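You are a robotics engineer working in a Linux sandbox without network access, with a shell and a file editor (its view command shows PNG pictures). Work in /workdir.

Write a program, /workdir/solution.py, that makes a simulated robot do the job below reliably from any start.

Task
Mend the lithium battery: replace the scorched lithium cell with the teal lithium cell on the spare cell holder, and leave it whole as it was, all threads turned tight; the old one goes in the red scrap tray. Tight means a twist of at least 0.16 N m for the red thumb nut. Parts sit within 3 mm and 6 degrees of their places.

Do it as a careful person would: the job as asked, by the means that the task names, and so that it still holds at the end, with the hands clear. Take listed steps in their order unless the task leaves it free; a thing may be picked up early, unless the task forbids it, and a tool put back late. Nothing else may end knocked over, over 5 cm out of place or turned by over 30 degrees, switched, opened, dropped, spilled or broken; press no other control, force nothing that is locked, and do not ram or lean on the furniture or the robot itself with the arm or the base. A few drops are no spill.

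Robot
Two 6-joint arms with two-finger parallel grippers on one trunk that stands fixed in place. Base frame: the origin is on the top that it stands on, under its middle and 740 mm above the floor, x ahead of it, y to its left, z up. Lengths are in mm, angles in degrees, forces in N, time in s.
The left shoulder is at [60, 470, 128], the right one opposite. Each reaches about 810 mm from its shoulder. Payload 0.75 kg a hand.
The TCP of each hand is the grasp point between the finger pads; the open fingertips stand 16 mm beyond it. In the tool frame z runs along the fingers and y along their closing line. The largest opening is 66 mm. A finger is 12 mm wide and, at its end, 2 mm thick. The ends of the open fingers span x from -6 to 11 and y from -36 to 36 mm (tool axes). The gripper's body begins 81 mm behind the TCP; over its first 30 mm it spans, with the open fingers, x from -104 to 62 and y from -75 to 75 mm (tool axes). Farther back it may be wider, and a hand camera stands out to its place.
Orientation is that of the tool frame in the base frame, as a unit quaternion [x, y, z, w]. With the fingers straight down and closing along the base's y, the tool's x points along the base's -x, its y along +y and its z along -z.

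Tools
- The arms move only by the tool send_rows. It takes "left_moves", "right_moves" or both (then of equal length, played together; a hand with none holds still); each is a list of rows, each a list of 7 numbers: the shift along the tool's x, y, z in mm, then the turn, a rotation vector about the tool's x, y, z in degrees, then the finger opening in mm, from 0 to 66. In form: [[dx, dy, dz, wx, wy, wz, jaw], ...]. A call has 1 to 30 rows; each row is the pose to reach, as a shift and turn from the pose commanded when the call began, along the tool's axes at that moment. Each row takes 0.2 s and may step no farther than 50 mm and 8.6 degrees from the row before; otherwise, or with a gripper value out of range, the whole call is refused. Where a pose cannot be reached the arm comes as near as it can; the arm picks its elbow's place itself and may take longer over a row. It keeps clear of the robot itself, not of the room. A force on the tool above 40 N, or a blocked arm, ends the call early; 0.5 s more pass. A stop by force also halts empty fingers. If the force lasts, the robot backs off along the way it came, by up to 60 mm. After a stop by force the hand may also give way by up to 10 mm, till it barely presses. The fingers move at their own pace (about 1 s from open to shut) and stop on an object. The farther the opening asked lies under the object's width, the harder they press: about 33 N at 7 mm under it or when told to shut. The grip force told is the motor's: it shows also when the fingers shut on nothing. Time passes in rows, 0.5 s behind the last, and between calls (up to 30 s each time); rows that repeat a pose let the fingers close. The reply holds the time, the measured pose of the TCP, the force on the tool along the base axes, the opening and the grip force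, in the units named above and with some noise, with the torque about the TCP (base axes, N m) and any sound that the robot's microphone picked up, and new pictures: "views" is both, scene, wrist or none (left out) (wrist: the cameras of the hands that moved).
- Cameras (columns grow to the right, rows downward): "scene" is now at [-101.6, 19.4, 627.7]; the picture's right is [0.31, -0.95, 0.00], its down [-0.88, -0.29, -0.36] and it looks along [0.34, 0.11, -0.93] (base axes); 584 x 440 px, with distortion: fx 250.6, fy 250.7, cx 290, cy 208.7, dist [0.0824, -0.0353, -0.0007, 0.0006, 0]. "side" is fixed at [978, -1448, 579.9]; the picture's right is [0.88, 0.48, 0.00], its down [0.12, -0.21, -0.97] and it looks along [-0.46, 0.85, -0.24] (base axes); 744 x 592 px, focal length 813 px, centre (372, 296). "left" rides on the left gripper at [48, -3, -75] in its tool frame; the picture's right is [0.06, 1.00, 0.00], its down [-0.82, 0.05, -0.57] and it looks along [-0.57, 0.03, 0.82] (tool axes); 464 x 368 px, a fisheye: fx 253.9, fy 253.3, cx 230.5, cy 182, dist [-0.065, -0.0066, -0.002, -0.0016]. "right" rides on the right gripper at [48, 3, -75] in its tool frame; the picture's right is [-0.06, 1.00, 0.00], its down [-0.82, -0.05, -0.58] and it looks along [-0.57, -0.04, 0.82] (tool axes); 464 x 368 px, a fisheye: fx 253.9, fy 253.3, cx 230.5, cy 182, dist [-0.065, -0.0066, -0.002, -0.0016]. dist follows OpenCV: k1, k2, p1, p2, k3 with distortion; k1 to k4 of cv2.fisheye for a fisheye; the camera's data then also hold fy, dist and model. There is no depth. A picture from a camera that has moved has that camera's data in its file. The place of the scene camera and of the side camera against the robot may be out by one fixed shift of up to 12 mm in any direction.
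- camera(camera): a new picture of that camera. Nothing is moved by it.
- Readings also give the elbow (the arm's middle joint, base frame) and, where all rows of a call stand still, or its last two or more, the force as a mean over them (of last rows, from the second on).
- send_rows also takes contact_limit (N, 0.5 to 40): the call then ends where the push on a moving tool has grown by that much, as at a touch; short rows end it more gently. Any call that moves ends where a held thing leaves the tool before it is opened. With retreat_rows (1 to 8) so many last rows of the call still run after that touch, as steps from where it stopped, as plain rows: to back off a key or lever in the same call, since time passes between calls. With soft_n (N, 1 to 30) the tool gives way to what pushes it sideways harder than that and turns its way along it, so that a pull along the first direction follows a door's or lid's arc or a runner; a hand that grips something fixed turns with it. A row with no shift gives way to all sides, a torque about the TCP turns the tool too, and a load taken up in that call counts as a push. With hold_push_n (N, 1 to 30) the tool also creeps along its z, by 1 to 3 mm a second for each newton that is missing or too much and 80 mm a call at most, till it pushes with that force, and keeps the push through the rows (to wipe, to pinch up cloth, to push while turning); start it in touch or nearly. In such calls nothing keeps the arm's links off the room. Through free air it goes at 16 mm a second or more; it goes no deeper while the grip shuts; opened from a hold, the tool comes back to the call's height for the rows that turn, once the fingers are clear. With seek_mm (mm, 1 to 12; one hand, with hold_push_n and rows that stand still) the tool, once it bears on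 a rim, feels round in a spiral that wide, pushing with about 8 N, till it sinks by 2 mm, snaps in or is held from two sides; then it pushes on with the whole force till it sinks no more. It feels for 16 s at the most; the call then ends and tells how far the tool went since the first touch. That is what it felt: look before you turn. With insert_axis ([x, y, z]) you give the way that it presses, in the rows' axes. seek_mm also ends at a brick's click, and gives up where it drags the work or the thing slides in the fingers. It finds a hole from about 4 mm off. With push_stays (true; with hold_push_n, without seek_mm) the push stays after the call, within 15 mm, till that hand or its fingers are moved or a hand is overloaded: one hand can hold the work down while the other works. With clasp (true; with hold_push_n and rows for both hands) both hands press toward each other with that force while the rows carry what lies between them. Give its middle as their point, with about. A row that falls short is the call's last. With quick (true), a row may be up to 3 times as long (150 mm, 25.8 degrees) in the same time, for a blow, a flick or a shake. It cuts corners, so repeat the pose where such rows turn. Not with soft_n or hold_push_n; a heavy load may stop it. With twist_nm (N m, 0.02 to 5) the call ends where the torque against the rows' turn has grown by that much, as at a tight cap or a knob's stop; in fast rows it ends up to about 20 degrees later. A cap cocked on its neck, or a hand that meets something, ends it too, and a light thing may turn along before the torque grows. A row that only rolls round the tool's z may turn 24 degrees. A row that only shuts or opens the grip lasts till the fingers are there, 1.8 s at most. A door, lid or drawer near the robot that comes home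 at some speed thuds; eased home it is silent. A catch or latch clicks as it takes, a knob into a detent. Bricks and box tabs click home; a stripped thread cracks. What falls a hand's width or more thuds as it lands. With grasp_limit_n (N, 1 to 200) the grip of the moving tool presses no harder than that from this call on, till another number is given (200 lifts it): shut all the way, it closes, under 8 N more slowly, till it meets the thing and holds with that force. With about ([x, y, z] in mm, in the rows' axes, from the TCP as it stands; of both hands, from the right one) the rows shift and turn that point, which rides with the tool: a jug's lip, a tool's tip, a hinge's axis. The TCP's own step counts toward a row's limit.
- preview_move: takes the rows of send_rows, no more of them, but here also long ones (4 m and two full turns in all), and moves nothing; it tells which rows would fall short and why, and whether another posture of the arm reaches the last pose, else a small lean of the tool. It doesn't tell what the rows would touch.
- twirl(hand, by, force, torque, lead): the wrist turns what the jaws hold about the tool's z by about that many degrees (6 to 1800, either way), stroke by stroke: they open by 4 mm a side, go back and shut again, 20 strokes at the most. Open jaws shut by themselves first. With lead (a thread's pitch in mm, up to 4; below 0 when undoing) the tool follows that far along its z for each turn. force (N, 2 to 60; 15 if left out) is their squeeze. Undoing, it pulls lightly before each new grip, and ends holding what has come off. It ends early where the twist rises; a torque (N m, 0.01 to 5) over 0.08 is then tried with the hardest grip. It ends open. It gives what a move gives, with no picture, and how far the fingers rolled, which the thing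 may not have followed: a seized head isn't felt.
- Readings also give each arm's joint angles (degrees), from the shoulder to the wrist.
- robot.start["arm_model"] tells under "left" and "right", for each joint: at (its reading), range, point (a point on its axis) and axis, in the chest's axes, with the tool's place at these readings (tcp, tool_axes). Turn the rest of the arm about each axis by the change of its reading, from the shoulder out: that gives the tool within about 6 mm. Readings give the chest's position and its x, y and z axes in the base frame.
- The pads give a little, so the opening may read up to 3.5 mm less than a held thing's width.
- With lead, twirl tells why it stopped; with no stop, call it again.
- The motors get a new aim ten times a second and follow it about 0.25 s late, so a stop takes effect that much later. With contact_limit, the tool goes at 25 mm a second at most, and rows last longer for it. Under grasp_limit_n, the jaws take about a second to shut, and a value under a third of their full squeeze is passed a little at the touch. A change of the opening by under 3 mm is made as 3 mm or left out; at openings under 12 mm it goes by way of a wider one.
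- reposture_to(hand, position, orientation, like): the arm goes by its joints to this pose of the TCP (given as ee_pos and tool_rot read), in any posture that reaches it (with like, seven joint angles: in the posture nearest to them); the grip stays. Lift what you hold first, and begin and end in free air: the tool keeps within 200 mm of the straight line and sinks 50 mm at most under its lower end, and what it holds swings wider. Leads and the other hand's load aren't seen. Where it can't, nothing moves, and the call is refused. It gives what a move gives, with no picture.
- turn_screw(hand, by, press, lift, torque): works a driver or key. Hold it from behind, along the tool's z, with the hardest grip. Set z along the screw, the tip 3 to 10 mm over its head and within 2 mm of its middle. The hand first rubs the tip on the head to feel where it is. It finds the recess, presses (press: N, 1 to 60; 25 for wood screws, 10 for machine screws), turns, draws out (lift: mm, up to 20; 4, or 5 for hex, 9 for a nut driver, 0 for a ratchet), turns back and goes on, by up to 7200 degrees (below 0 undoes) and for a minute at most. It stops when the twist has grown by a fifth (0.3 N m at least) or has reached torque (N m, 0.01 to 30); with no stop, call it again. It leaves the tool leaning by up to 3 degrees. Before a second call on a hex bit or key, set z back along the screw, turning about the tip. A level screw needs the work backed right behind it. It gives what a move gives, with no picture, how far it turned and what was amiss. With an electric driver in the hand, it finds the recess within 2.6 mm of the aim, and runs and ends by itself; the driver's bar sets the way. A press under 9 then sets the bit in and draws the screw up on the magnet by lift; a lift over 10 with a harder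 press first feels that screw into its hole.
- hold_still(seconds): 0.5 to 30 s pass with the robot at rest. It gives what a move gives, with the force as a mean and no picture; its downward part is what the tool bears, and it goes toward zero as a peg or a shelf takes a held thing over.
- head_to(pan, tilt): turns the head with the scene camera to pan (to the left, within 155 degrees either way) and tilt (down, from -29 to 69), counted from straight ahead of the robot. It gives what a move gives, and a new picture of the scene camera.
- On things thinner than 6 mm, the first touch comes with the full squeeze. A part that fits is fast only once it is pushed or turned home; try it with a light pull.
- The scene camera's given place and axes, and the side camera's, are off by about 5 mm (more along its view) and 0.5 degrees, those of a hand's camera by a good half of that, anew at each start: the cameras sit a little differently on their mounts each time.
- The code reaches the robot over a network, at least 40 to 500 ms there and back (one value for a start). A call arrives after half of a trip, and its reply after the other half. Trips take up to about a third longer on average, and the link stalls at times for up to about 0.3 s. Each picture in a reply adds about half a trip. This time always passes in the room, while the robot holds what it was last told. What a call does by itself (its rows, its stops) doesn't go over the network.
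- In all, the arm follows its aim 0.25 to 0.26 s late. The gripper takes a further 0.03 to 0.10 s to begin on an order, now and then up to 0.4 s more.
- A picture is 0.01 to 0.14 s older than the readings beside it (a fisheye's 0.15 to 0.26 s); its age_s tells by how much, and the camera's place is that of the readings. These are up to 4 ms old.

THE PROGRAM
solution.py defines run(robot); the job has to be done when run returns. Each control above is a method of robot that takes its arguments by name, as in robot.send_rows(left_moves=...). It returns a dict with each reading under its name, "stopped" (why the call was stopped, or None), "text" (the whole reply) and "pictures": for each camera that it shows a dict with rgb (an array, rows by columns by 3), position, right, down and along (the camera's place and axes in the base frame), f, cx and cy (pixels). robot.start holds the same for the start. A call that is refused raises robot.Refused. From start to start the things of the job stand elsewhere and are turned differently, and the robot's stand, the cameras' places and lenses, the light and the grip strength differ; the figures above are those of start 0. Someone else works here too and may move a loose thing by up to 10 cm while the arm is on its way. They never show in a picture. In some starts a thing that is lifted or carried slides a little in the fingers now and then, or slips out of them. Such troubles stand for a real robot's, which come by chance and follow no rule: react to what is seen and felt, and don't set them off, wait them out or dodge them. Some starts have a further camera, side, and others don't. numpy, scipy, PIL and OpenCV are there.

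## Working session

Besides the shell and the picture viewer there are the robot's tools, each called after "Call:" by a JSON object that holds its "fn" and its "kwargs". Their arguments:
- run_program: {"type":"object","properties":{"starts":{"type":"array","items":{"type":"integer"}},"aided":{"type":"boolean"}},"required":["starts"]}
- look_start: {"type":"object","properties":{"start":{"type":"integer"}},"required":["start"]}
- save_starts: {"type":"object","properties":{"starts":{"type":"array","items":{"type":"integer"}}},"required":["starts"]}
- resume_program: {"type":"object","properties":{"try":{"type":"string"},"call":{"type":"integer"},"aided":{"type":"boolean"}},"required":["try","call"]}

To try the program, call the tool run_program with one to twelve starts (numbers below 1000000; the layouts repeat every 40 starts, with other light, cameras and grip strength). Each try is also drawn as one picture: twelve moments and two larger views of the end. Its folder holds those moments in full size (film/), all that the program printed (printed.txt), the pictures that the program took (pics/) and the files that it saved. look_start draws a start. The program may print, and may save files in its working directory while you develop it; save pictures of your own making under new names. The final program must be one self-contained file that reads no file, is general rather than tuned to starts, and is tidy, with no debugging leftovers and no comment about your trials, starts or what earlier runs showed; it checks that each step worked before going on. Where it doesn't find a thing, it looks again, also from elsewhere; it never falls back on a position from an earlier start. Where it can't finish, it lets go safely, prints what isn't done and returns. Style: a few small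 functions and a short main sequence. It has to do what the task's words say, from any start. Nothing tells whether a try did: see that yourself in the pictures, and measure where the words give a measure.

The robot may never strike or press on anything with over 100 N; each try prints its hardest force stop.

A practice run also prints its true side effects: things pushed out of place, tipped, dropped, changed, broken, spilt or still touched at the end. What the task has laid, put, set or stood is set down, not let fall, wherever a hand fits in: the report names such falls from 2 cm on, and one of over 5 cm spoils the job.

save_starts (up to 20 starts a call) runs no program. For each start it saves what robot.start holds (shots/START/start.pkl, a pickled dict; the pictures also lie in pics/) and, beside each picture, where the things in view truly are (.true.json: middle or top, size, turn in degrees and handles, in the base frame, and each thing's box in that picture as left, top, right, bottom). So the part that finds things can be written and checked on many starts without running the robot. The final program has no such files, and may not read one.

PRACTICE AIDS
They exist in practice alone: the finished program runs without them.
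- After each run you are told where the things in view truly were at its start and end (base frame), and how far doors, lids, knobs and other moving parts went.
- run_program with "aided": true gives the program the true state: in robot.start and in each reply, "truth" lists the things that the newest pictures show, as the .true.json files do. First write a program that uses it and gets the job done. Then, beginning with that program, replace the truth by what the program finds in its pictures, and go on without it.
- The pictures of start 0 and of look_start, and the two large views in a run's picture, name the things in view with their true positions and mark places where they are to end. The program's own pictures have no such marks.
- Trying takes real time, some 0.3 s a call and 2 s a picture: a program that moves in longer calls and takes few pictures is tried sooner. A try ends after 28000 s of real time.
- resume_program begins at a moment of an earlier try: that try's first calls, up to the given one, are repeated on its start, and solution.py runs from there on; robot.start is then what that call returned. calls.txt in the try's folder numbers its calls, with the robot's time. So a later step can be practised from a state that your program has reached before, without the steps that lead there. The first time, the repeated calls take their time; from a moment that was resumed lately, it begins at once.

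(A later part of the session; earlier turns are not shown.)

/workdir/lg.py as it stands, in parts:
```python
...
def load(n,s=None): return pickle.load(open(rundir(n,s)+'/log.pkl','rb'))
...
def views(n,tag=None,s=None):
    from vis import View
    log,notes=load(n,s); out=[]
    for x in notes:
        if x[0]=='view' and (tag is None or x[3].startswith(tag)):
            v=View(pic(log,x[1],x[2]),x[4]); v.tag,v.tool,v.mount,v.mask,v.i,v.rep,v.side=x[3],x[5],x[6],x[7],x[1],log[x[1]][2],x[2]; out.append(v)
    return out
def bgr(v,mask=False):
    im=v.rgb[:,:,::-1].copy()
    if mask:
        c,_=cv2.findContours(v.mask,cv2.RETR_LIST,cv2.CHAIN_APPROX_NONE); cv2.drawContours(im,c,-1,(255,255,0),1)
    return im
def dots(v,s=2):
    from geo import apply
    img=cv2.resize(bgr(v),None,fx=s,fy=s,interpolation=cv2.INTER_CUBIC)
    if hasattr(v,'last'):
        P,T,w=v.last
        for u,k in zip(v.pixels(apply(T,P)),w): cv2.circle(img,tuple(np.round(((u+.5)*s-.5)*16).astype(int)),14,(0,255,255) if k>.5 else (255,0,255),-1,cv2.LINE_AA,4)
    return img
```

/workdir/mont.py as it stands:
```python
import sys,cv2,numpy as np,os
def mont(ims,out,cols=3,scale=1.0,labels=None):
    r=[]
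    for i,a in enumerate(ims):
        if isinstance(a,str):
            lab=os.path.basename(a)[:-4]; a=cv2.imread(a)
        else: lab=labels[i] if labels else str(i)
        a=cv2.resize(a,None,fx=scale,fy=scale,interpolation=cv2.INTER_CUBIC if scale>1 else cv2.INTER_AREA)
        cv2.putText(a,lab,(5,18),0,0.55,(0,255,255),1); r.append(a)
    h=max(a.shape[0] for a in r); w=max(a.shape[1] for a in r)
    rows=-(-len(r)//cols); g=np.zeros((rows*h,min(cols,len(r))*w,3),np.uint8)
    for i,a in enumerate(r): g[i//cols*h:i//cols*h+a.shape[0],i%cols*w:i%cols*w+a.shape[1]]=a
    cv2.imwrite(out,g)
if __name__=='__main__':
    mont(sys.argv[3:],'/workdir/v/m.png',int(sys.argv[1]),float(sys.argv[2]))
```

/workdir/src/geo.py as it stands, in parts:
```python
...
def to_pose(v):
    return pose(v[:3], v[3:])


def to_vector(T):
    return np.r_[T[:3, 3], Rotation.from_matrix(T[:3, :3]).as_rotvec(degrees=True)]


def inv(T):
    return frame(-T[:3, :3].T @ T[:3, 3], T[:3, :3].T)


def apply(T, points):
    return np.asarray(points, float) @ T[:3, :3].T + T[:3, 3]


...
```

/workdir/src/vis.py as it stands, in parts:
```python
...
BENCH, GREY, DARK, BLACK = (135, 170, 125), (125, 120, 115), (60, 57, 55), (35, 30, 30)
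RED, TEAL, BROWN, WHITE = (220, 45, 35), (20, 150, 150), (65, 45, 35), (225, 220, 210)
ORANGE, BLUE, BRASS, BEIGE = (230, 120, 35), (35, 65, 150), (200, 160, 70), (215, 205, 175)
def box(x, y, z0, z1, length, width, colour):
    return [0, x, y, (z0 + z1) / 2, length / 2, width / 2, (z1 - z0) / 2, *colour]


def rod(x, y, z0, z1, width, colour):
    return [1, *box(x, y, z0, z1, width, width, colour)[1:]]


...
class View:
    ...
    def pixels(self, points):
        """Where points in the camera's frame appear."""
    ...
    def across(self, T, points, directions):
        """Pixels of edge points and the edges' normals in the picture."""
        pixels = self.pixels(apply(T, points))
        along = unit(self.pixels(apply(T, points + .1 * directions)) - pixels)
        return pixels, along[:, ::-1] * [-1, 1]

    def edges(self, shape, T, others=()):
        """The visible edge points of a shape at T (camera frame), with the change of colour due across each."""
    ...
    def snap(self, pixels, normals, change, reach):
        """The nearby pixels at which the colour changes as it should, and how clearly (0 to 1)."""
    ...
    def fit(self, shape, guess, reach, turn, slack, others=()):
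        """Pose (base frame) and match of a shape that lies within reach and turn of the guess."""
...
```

View /workdir/v/m.png

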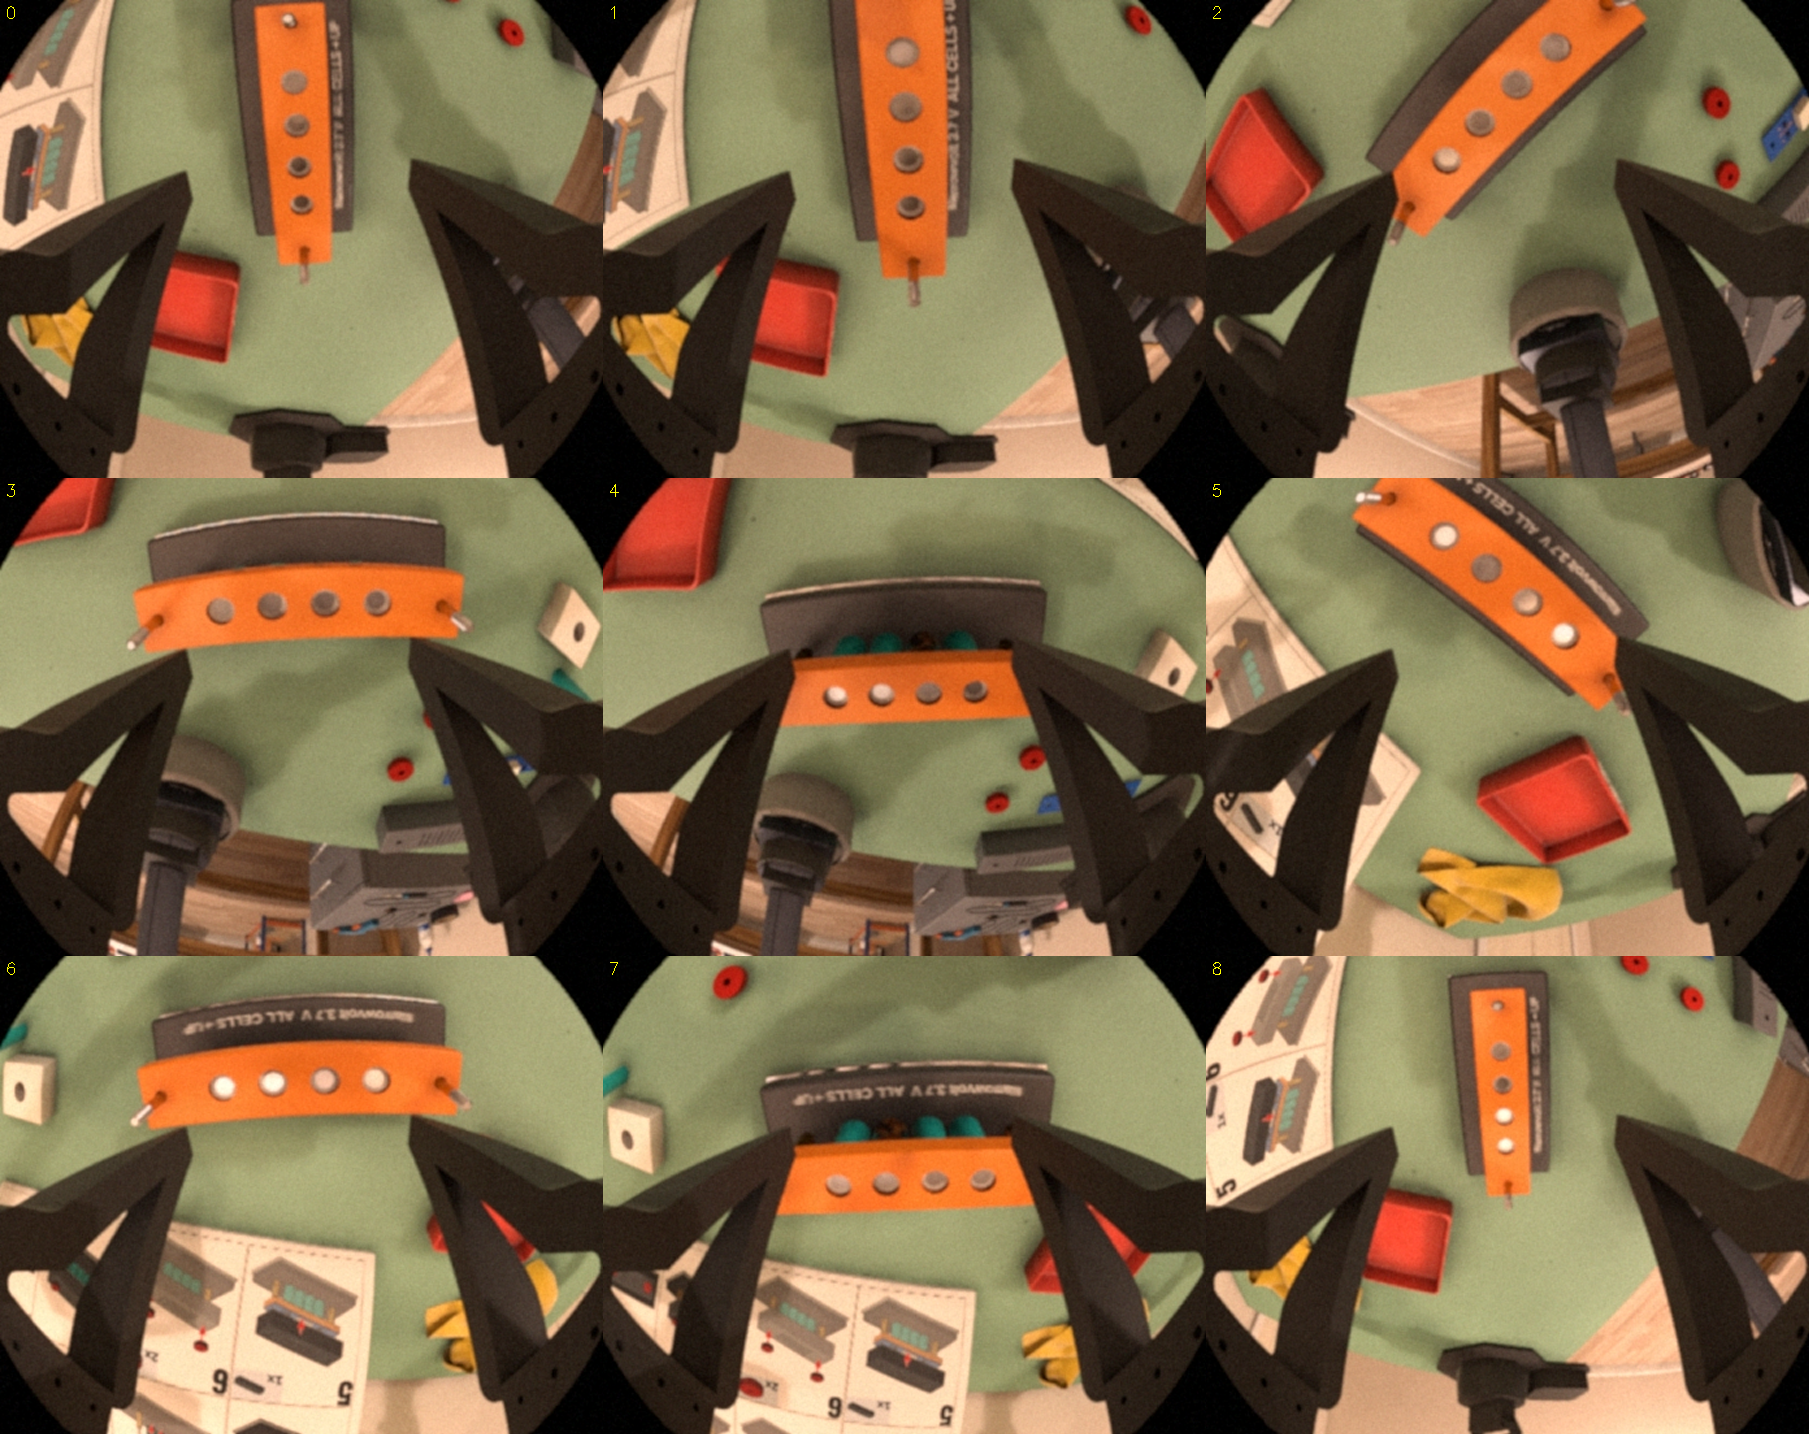

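View /workdir/v/m2.png

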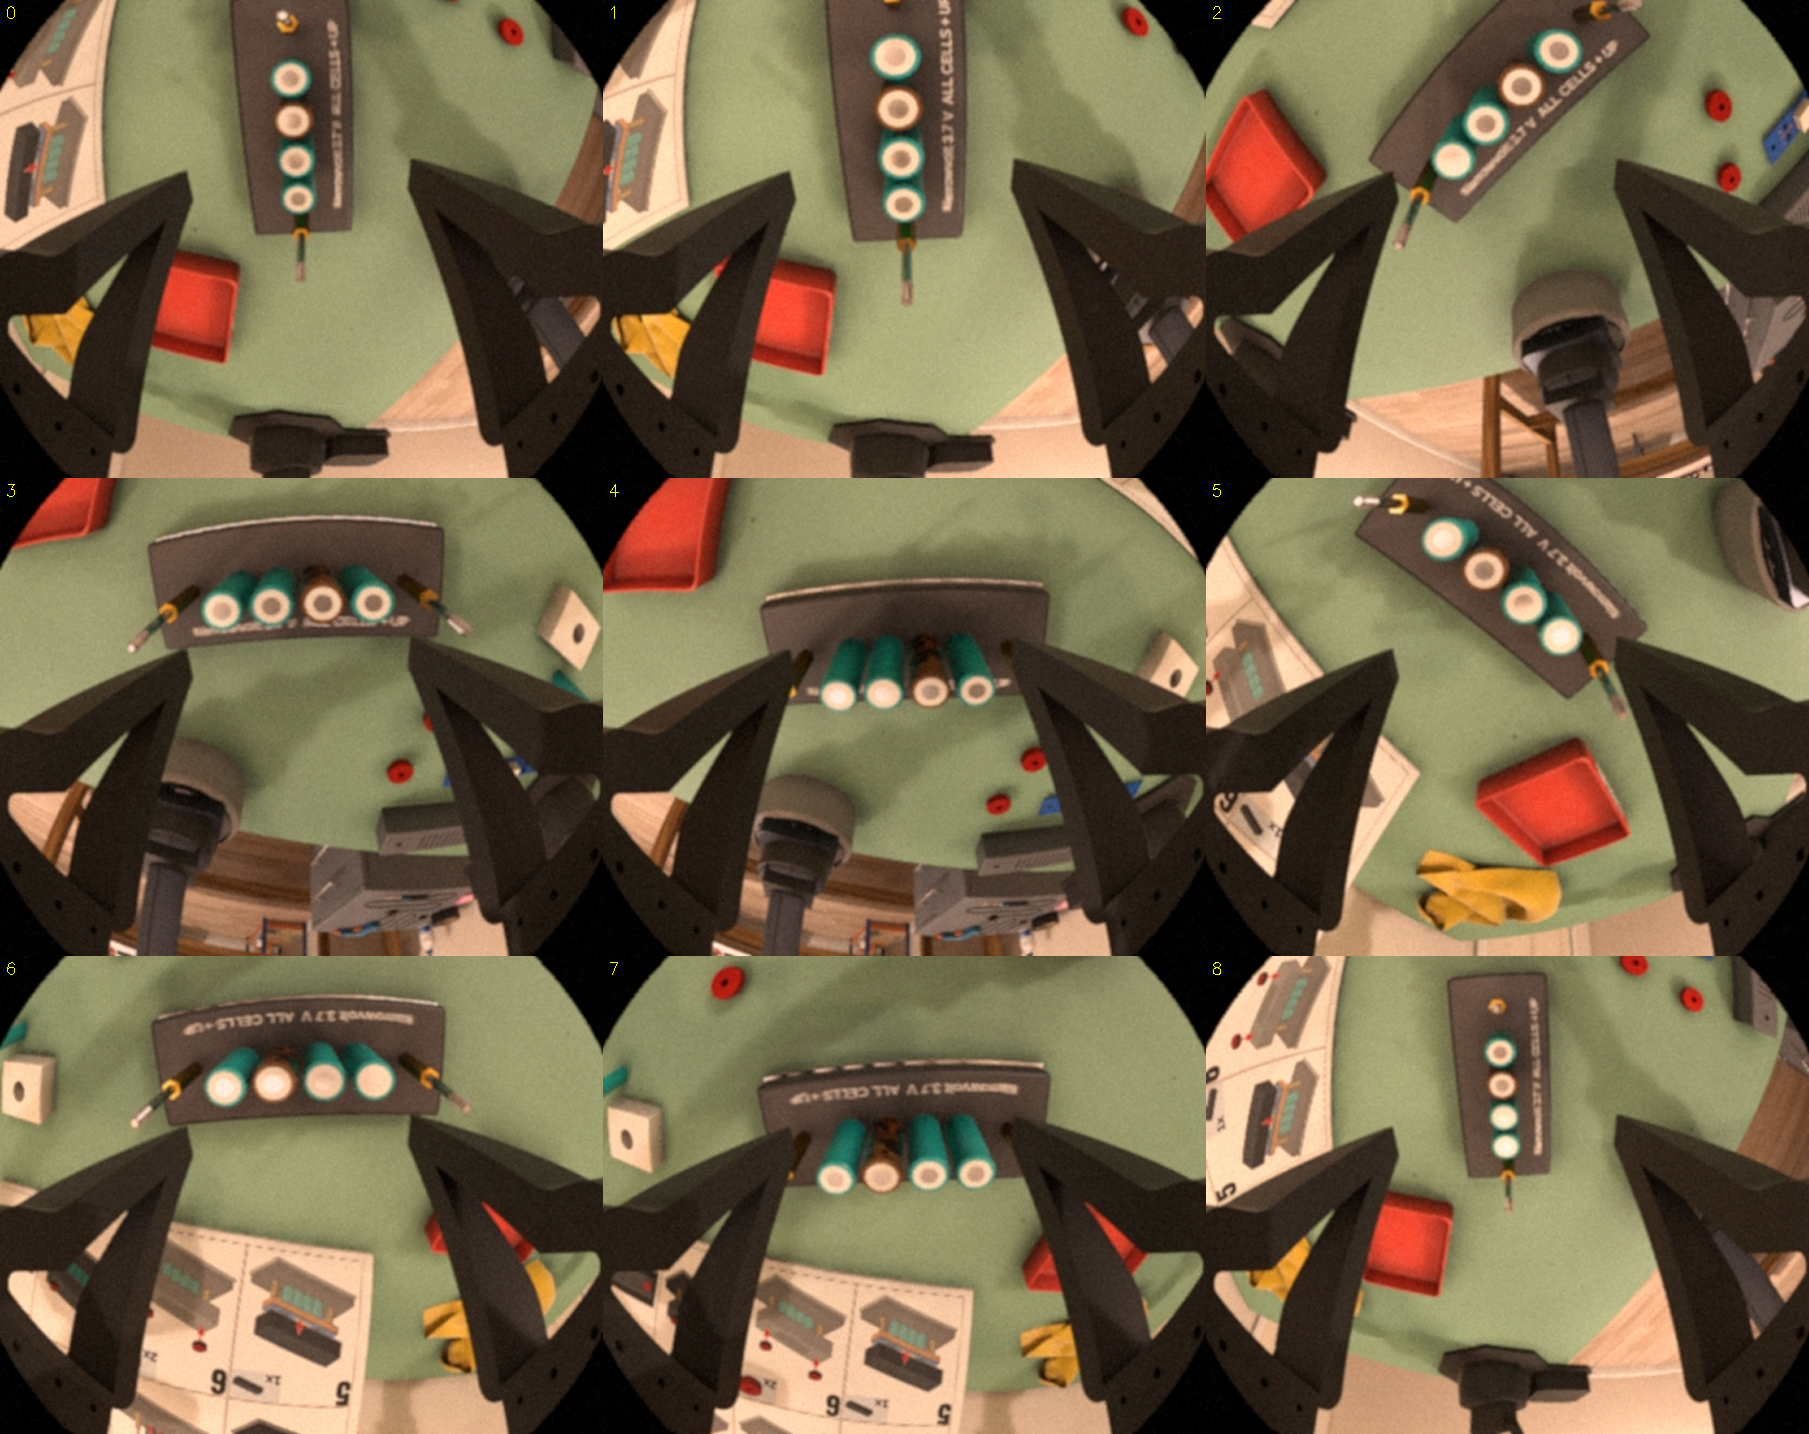

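```bash
cd /workdir && python3 - <<'E'
from lg import *
V=views(13,'board'); W=views(13,'spacer')
print([v.tag for v in V+W])
mont([bgr(v) for v in [V[0],V[1],V[2],V[6],V[8],V[9],W[0],W[2],W[6],W[8],W[9]]]+[bgr(views(13,'parked spacer')[-1])],'v/m.png',4,1.05)
E
```

```text
['board hover', 'board open', 'board held', 'board held', 'board held', 'board held', 'board held', 'board held', 'board held', 'board held', 'spacer hover', 'spacer open', 'spacer held', 'spacer held', 'spacer held', 'spacer held', 'spacer held', 'spacer held', 'spacer held', 'spacer held']
```

View /workdir/v/m.png

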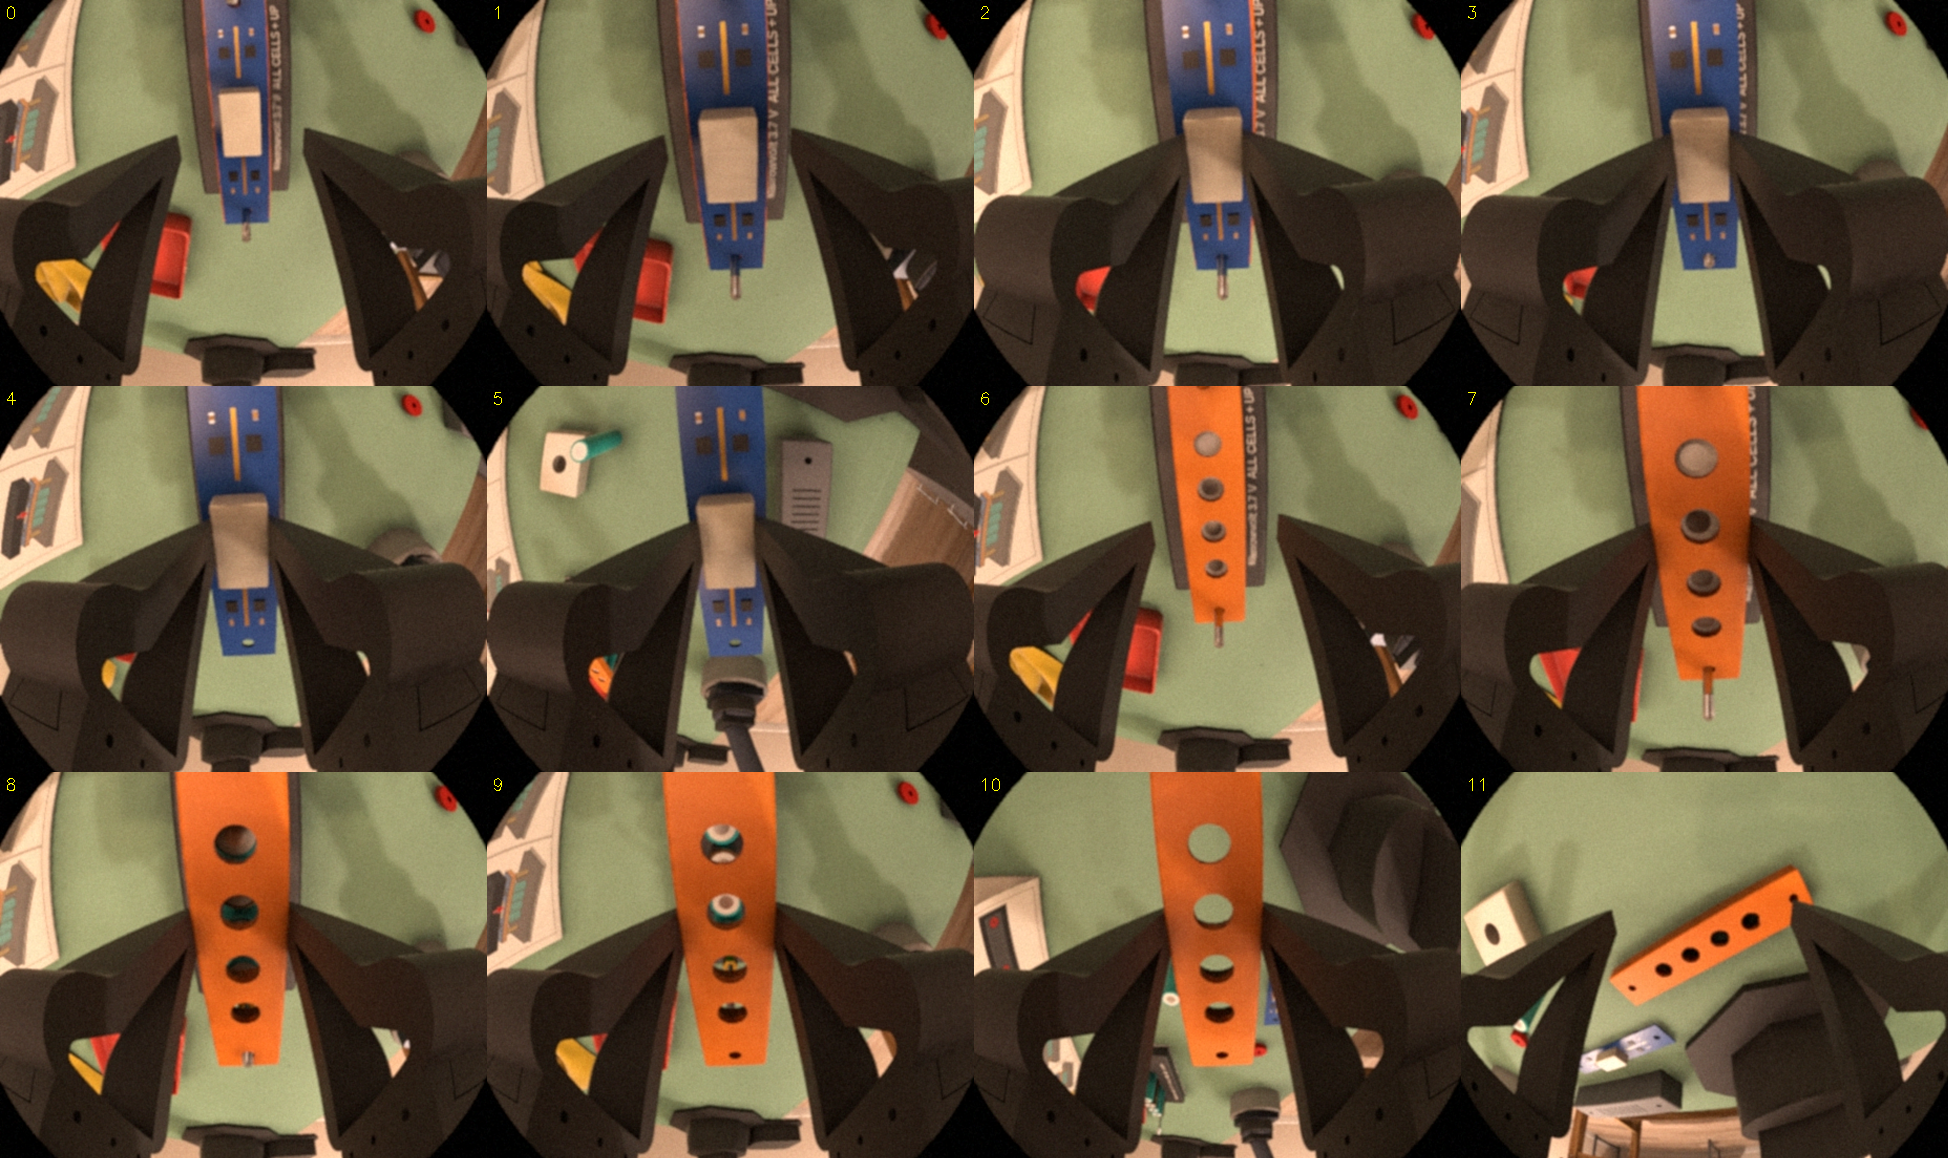

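```bash
cd /workdir && cat > dims.py <<'E'
from lg import *
from vis import *
def bundle(make,p0,free,items,slack=(5,5,2,.5,.5,2),rounds=(3,2,1.5,1.5)):
    """items: list of (view, T world guess, key) ; make(p,key)->shape"""
    p=dict(p0); Ts=[]
    for v,T,key in items:
        T2,m=v.fit(np.array(make(p,key)),T,5,2,list(slack)); Ts.append(inv(v.T)@T2)
    pri=[inv(v.T)@T for v,T,k in items]; n=len(items)
    X=np.array([to_vector(inv(a)@b) for a,b in zip(pri,Ts)])
    for reach in rounds:
        obs=[]
        for (v,_,key),P,x in zip(items,pri,X):
            S=np.array(make(p,key)); T=P@to_pose(x); pts,dirs,ch,sol=v.edges(S,T)
            px,nr=v.across(T,pts,dirs); f,c=v.snap(px,nr,ch,reach)
            rel=(pts-S[sol,1:4])/S[sol,4:7]; obs.append((rel,sol,f,nr,c))
        def res(z,split=False):
            q=dict(p); q.update(zip(free,z[:len(free)])); out=[]
            for (v,_,key),P,x,(rel,sol,f,nr,c) in zip(items,pri,z[len(free):].reshape(-1,6),obs):
                S=np.array(make(q,key)); pts=S[sol,1:4]+rel*S[sol,4:7]
                r=((v.pixels(apply(P@to_pose(x),pts))-f)*nr).sum(1)
                if split: out.append((pts,P@to_pose(x),c*(abs(r)<1))); continue
                out+= [r*np.sqrt(c)/2/np.sqrt(np.sqrt(1+(r*4/reach)**2)), x/slack]
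            if split: return out
            return np.concatenate(out+[(z[:len(free)]-[p0[k] for k in free])/3])
        z=least_squares(res,np.r_[[p[k] for k in free],X.ravel()],max_nfev=12).x
        p.update(zip(free,z[:len(free)])); X=z[len(free):].reshape(-1,6)
    for (v,_,_),o in zip(items,res(z,True)): v.last=o; v.fitted=v.T@o[1]
    print({k:round(float(p[k]),2) for k in free}); 
    for (v,_,_),x in zip(items,X): print(v.tag,x,'%.2f'%v.last[2].mean())
    return p
E
cat > t6.py <<'E'
from dims import *
log,notes=load(13); B=[x for x in notes if x[0]=='state'][0][3]['B']
def make(p,key):
    base=[box(0,0,0,p['bh'],p['bl'],p['bw'],DARK)]
    if key=='board':
        return base+[box(0,0,64,77,140,p['sw'],ORANGE),box(0,0,77,p['pz'],p['pl'],p['pw'],BLUE),box(0,0,p['pz'],91,p['kl'],p['kw'],BEIGE)]+[box(s*p['cx'],t*p['cy'],p['pz'],p['pz']+.3,p['cl'],p['cl'],BLACK) for s in(1,-1) for t in (1,-1)]+[box(s*p['gx'],0,p['pz'],p['pz']+.2,p['gl'],p['gw'],BRASS) for s in (1,-1)]
    if key=='spacer':
        return base+[box(0,0,64,77,140,p['sw'],ORANGE)]+[rod(p['pitch']*i,0,77,77.1,p['hd'],GREY) for i in (-1.5,-.5,.5,1.5)]
    if key=='cells':
        return base+[rod(p['pitch']*i,0,p['bh'],p['cz'],p['cd'],BROWN if i==-.5 else TEAL) for i in (-1.5,-.5,.5,1.5)]+[rod(p['pitch']*i,0,p['cz'],p['cz']+.1,p['cap'],WHITE) for i in (-1.5,-.5,.5,1.5)]
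p0=dict(bh=24,bl=170.6,bw=71.3,sw=30,pz=79,pl=140,pw=28,kl=32,kw=18,cx=34,cy=5.5,cl=5.5,gx=32,gl=24,gw=2,pitch=20.6,hd=11.5,cz=72.5,cd=18,cap=14.5)
items=[(v,B,'board') for v in views(12,'board',36)[:7:2]+views(13,'board hover')+views(13,'board open')]+[(v,B,'spacer') for v in views(13,'under board')[1:8:2]+views(13,'spacer hover')]+[(v,B,'cells') for v in views(13,'under spacer')[1:8:2]]
p=bundle(make,p0,list(p0),items)
mont([dots(i[0],1.5)[:420] for i in items][:15],'v/m.png',3,.9)
E
time python3 t6.py
```

```text
{'bh': 22.41, 'bl': 172.04, 'bw': 71.58, 'sw': 30.33, 'pz': 79.85, 'pl': 139.32, 'pw': 27.0, 'kl': 31.91, 'kw': 18.06, 'cx': 33.84, 'cy': 5.99, 'cl': 5.38, 'gx': 32.0, 'gl': 24.0, 'gw': 2.16, 'pitch': 21.17, 'hd': 11.56, 'cz': 72.51, 'cd': 18.6, 'cap': 14.99}
board [-0.35 -0.53  0.66 -0.29  0.18 -0.17] 0.81
board [ 0.01 -1.09  0.95 -0.52  0.08 -0.18] 0.81
board [ 0.29 -1.01  0.27 -0.75  0.04 -0.18] 0.92
board [ 1.1  -0.34  0.77 -0.34 -0.35 -0.15] 0.87
board hover [-0.01 -0.54  0.31 -0.28  0.18 -0.21] 0.87
board open [-0.25 -0.55  0.53 -0.25  0.16 -0.27] 0.82
under board [ 0.59 -0.7  -0.36 -0.21 -0.05 -0.19] 0.99
under board [ 0.48 -0.77 -0.54 -0.48 -0.02 -0.14] 0.97
under board [ 0.41  0.1  -0.05 -0.1  -0.09 -0.12] 0.99
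under board [ 0.74 -2.37 -1.89 -0.84 -0.12 -0.39] 0.87
spacer hover [ 0.12 -0.53 -0.42 -0.15  0.02 -0.23] 1.00
under spacer [ 0.26 -0.32  0.01  0.01  0.17 -0.21] 0.86
under spacer [ 0.59 -0.94 -0.02 -0.3  -0.   -0.08] 0.79
under spacer [ 0.58 -0.27  0.17  0.18 -0.13 -0.13] 0.81
under spacer [ 1.   -1.39 -0.52 -0.37 -0.37 -0.22] 0.61
real	0m16.668s
user	0m25.597s
sys	0m0.192s
```

View /workdir/v/m.png

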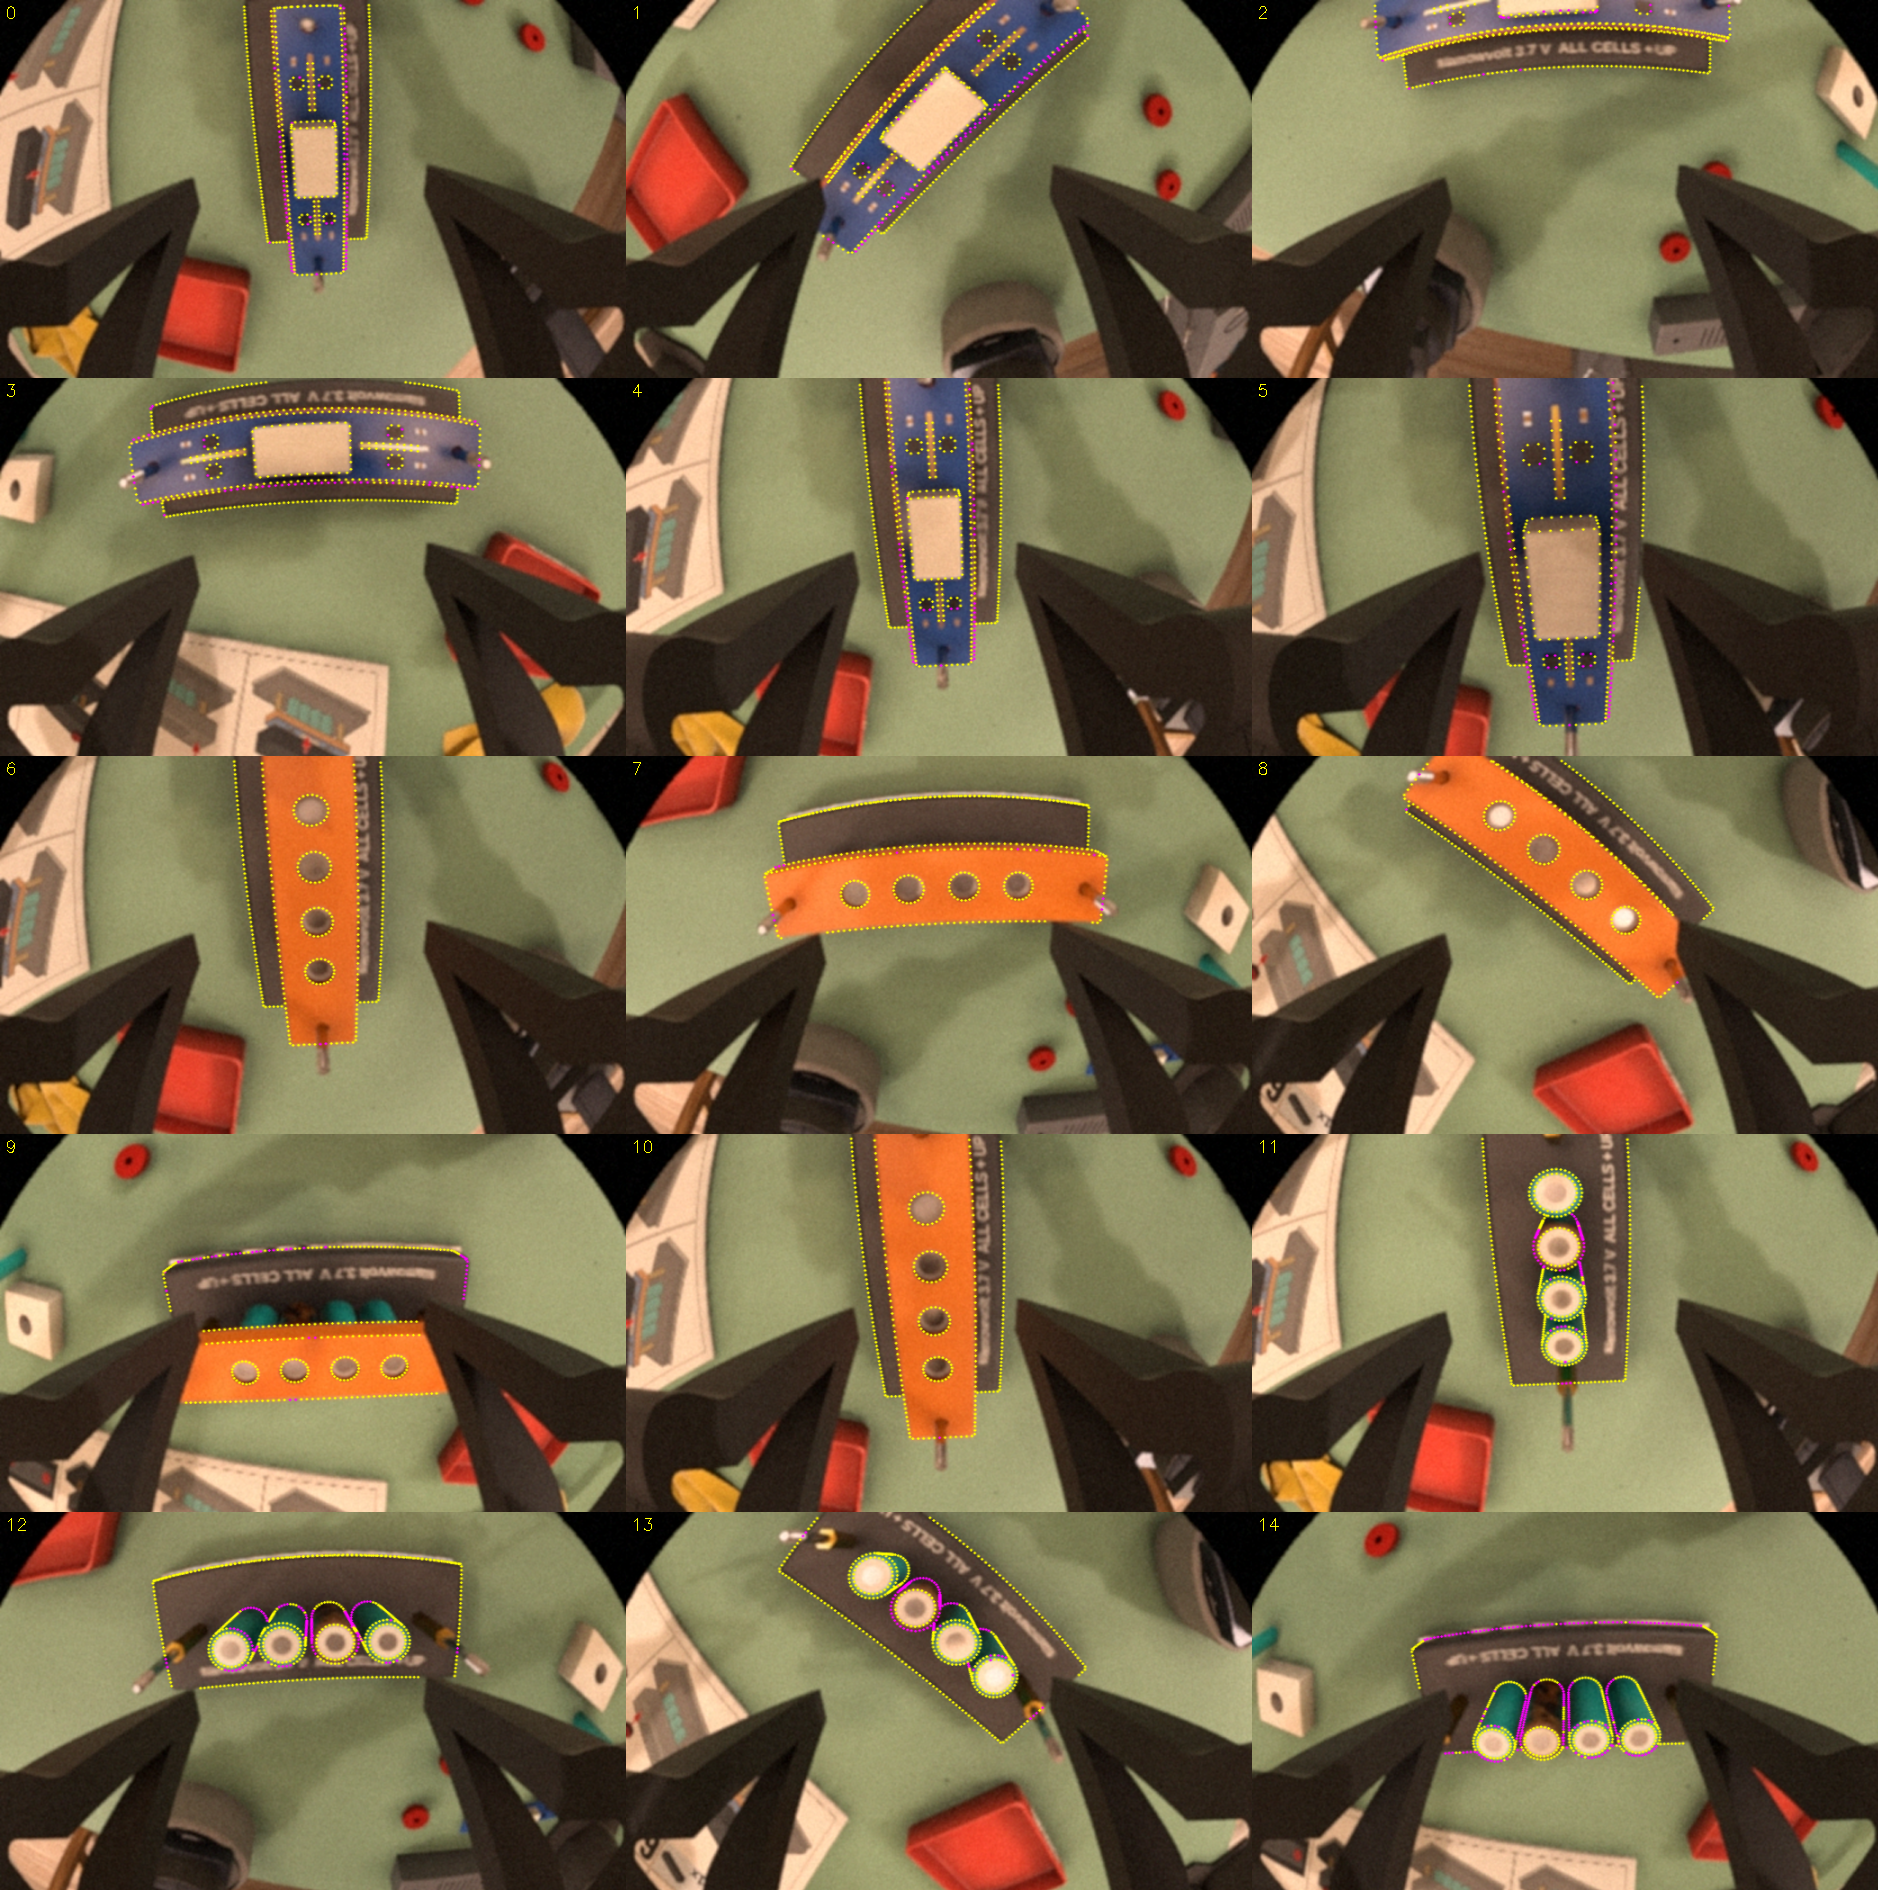

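```bash
cd /workdir && python3 - <<'E'
from lg import *
import json
D=[];N=[]
for s in range(40):
    T={}
    for f in glob.glob(f'shots/{s}/pics/*.true.json'):
        for o in json.load(open(f))['things']:
            if 'centre' in o: T[(o['name'],tuple(o['centre']))]=o
    b=[o for k,o in T.items() if k[0]=='battery base'][0]; u=np.array([np.cos(np.radians(b['yaw'])),np.sin(np.radians(b['yaw']))])
    c=sorted((np.array(k[1][:2])-b['centre'][:2])@u for k,o in T.items() if 'lithium cell' in k[0] and o['foot_top_z'][0]==8)
    if len(c)==4: D.append(c)
    c=sorted((np.array(k[1][:2])-b['centre'][:2])@u for k,o in T.items() if 'nut' in k[0])
    if len(c)==2: N.append(c)
print(np.mean(D,0),np.mean(N,0),len(D))
V=views(13,'under spacer')
z=lambda v,a,b,c,d,k:cv2.resize(bgr(v)[a:b,c:d],None,fx=k,fy=k,interpolation=cv2.INTER_CUBIC)
cv2.imwrite('v/m.png',np.vstack([z(V[3],20,140,85,385,6),z(V[7],70,190,85,385,6)]))
E
```

```text
[-31.34 -10.35  10.59  31.7 ] [-59.86  60.09] 40
```

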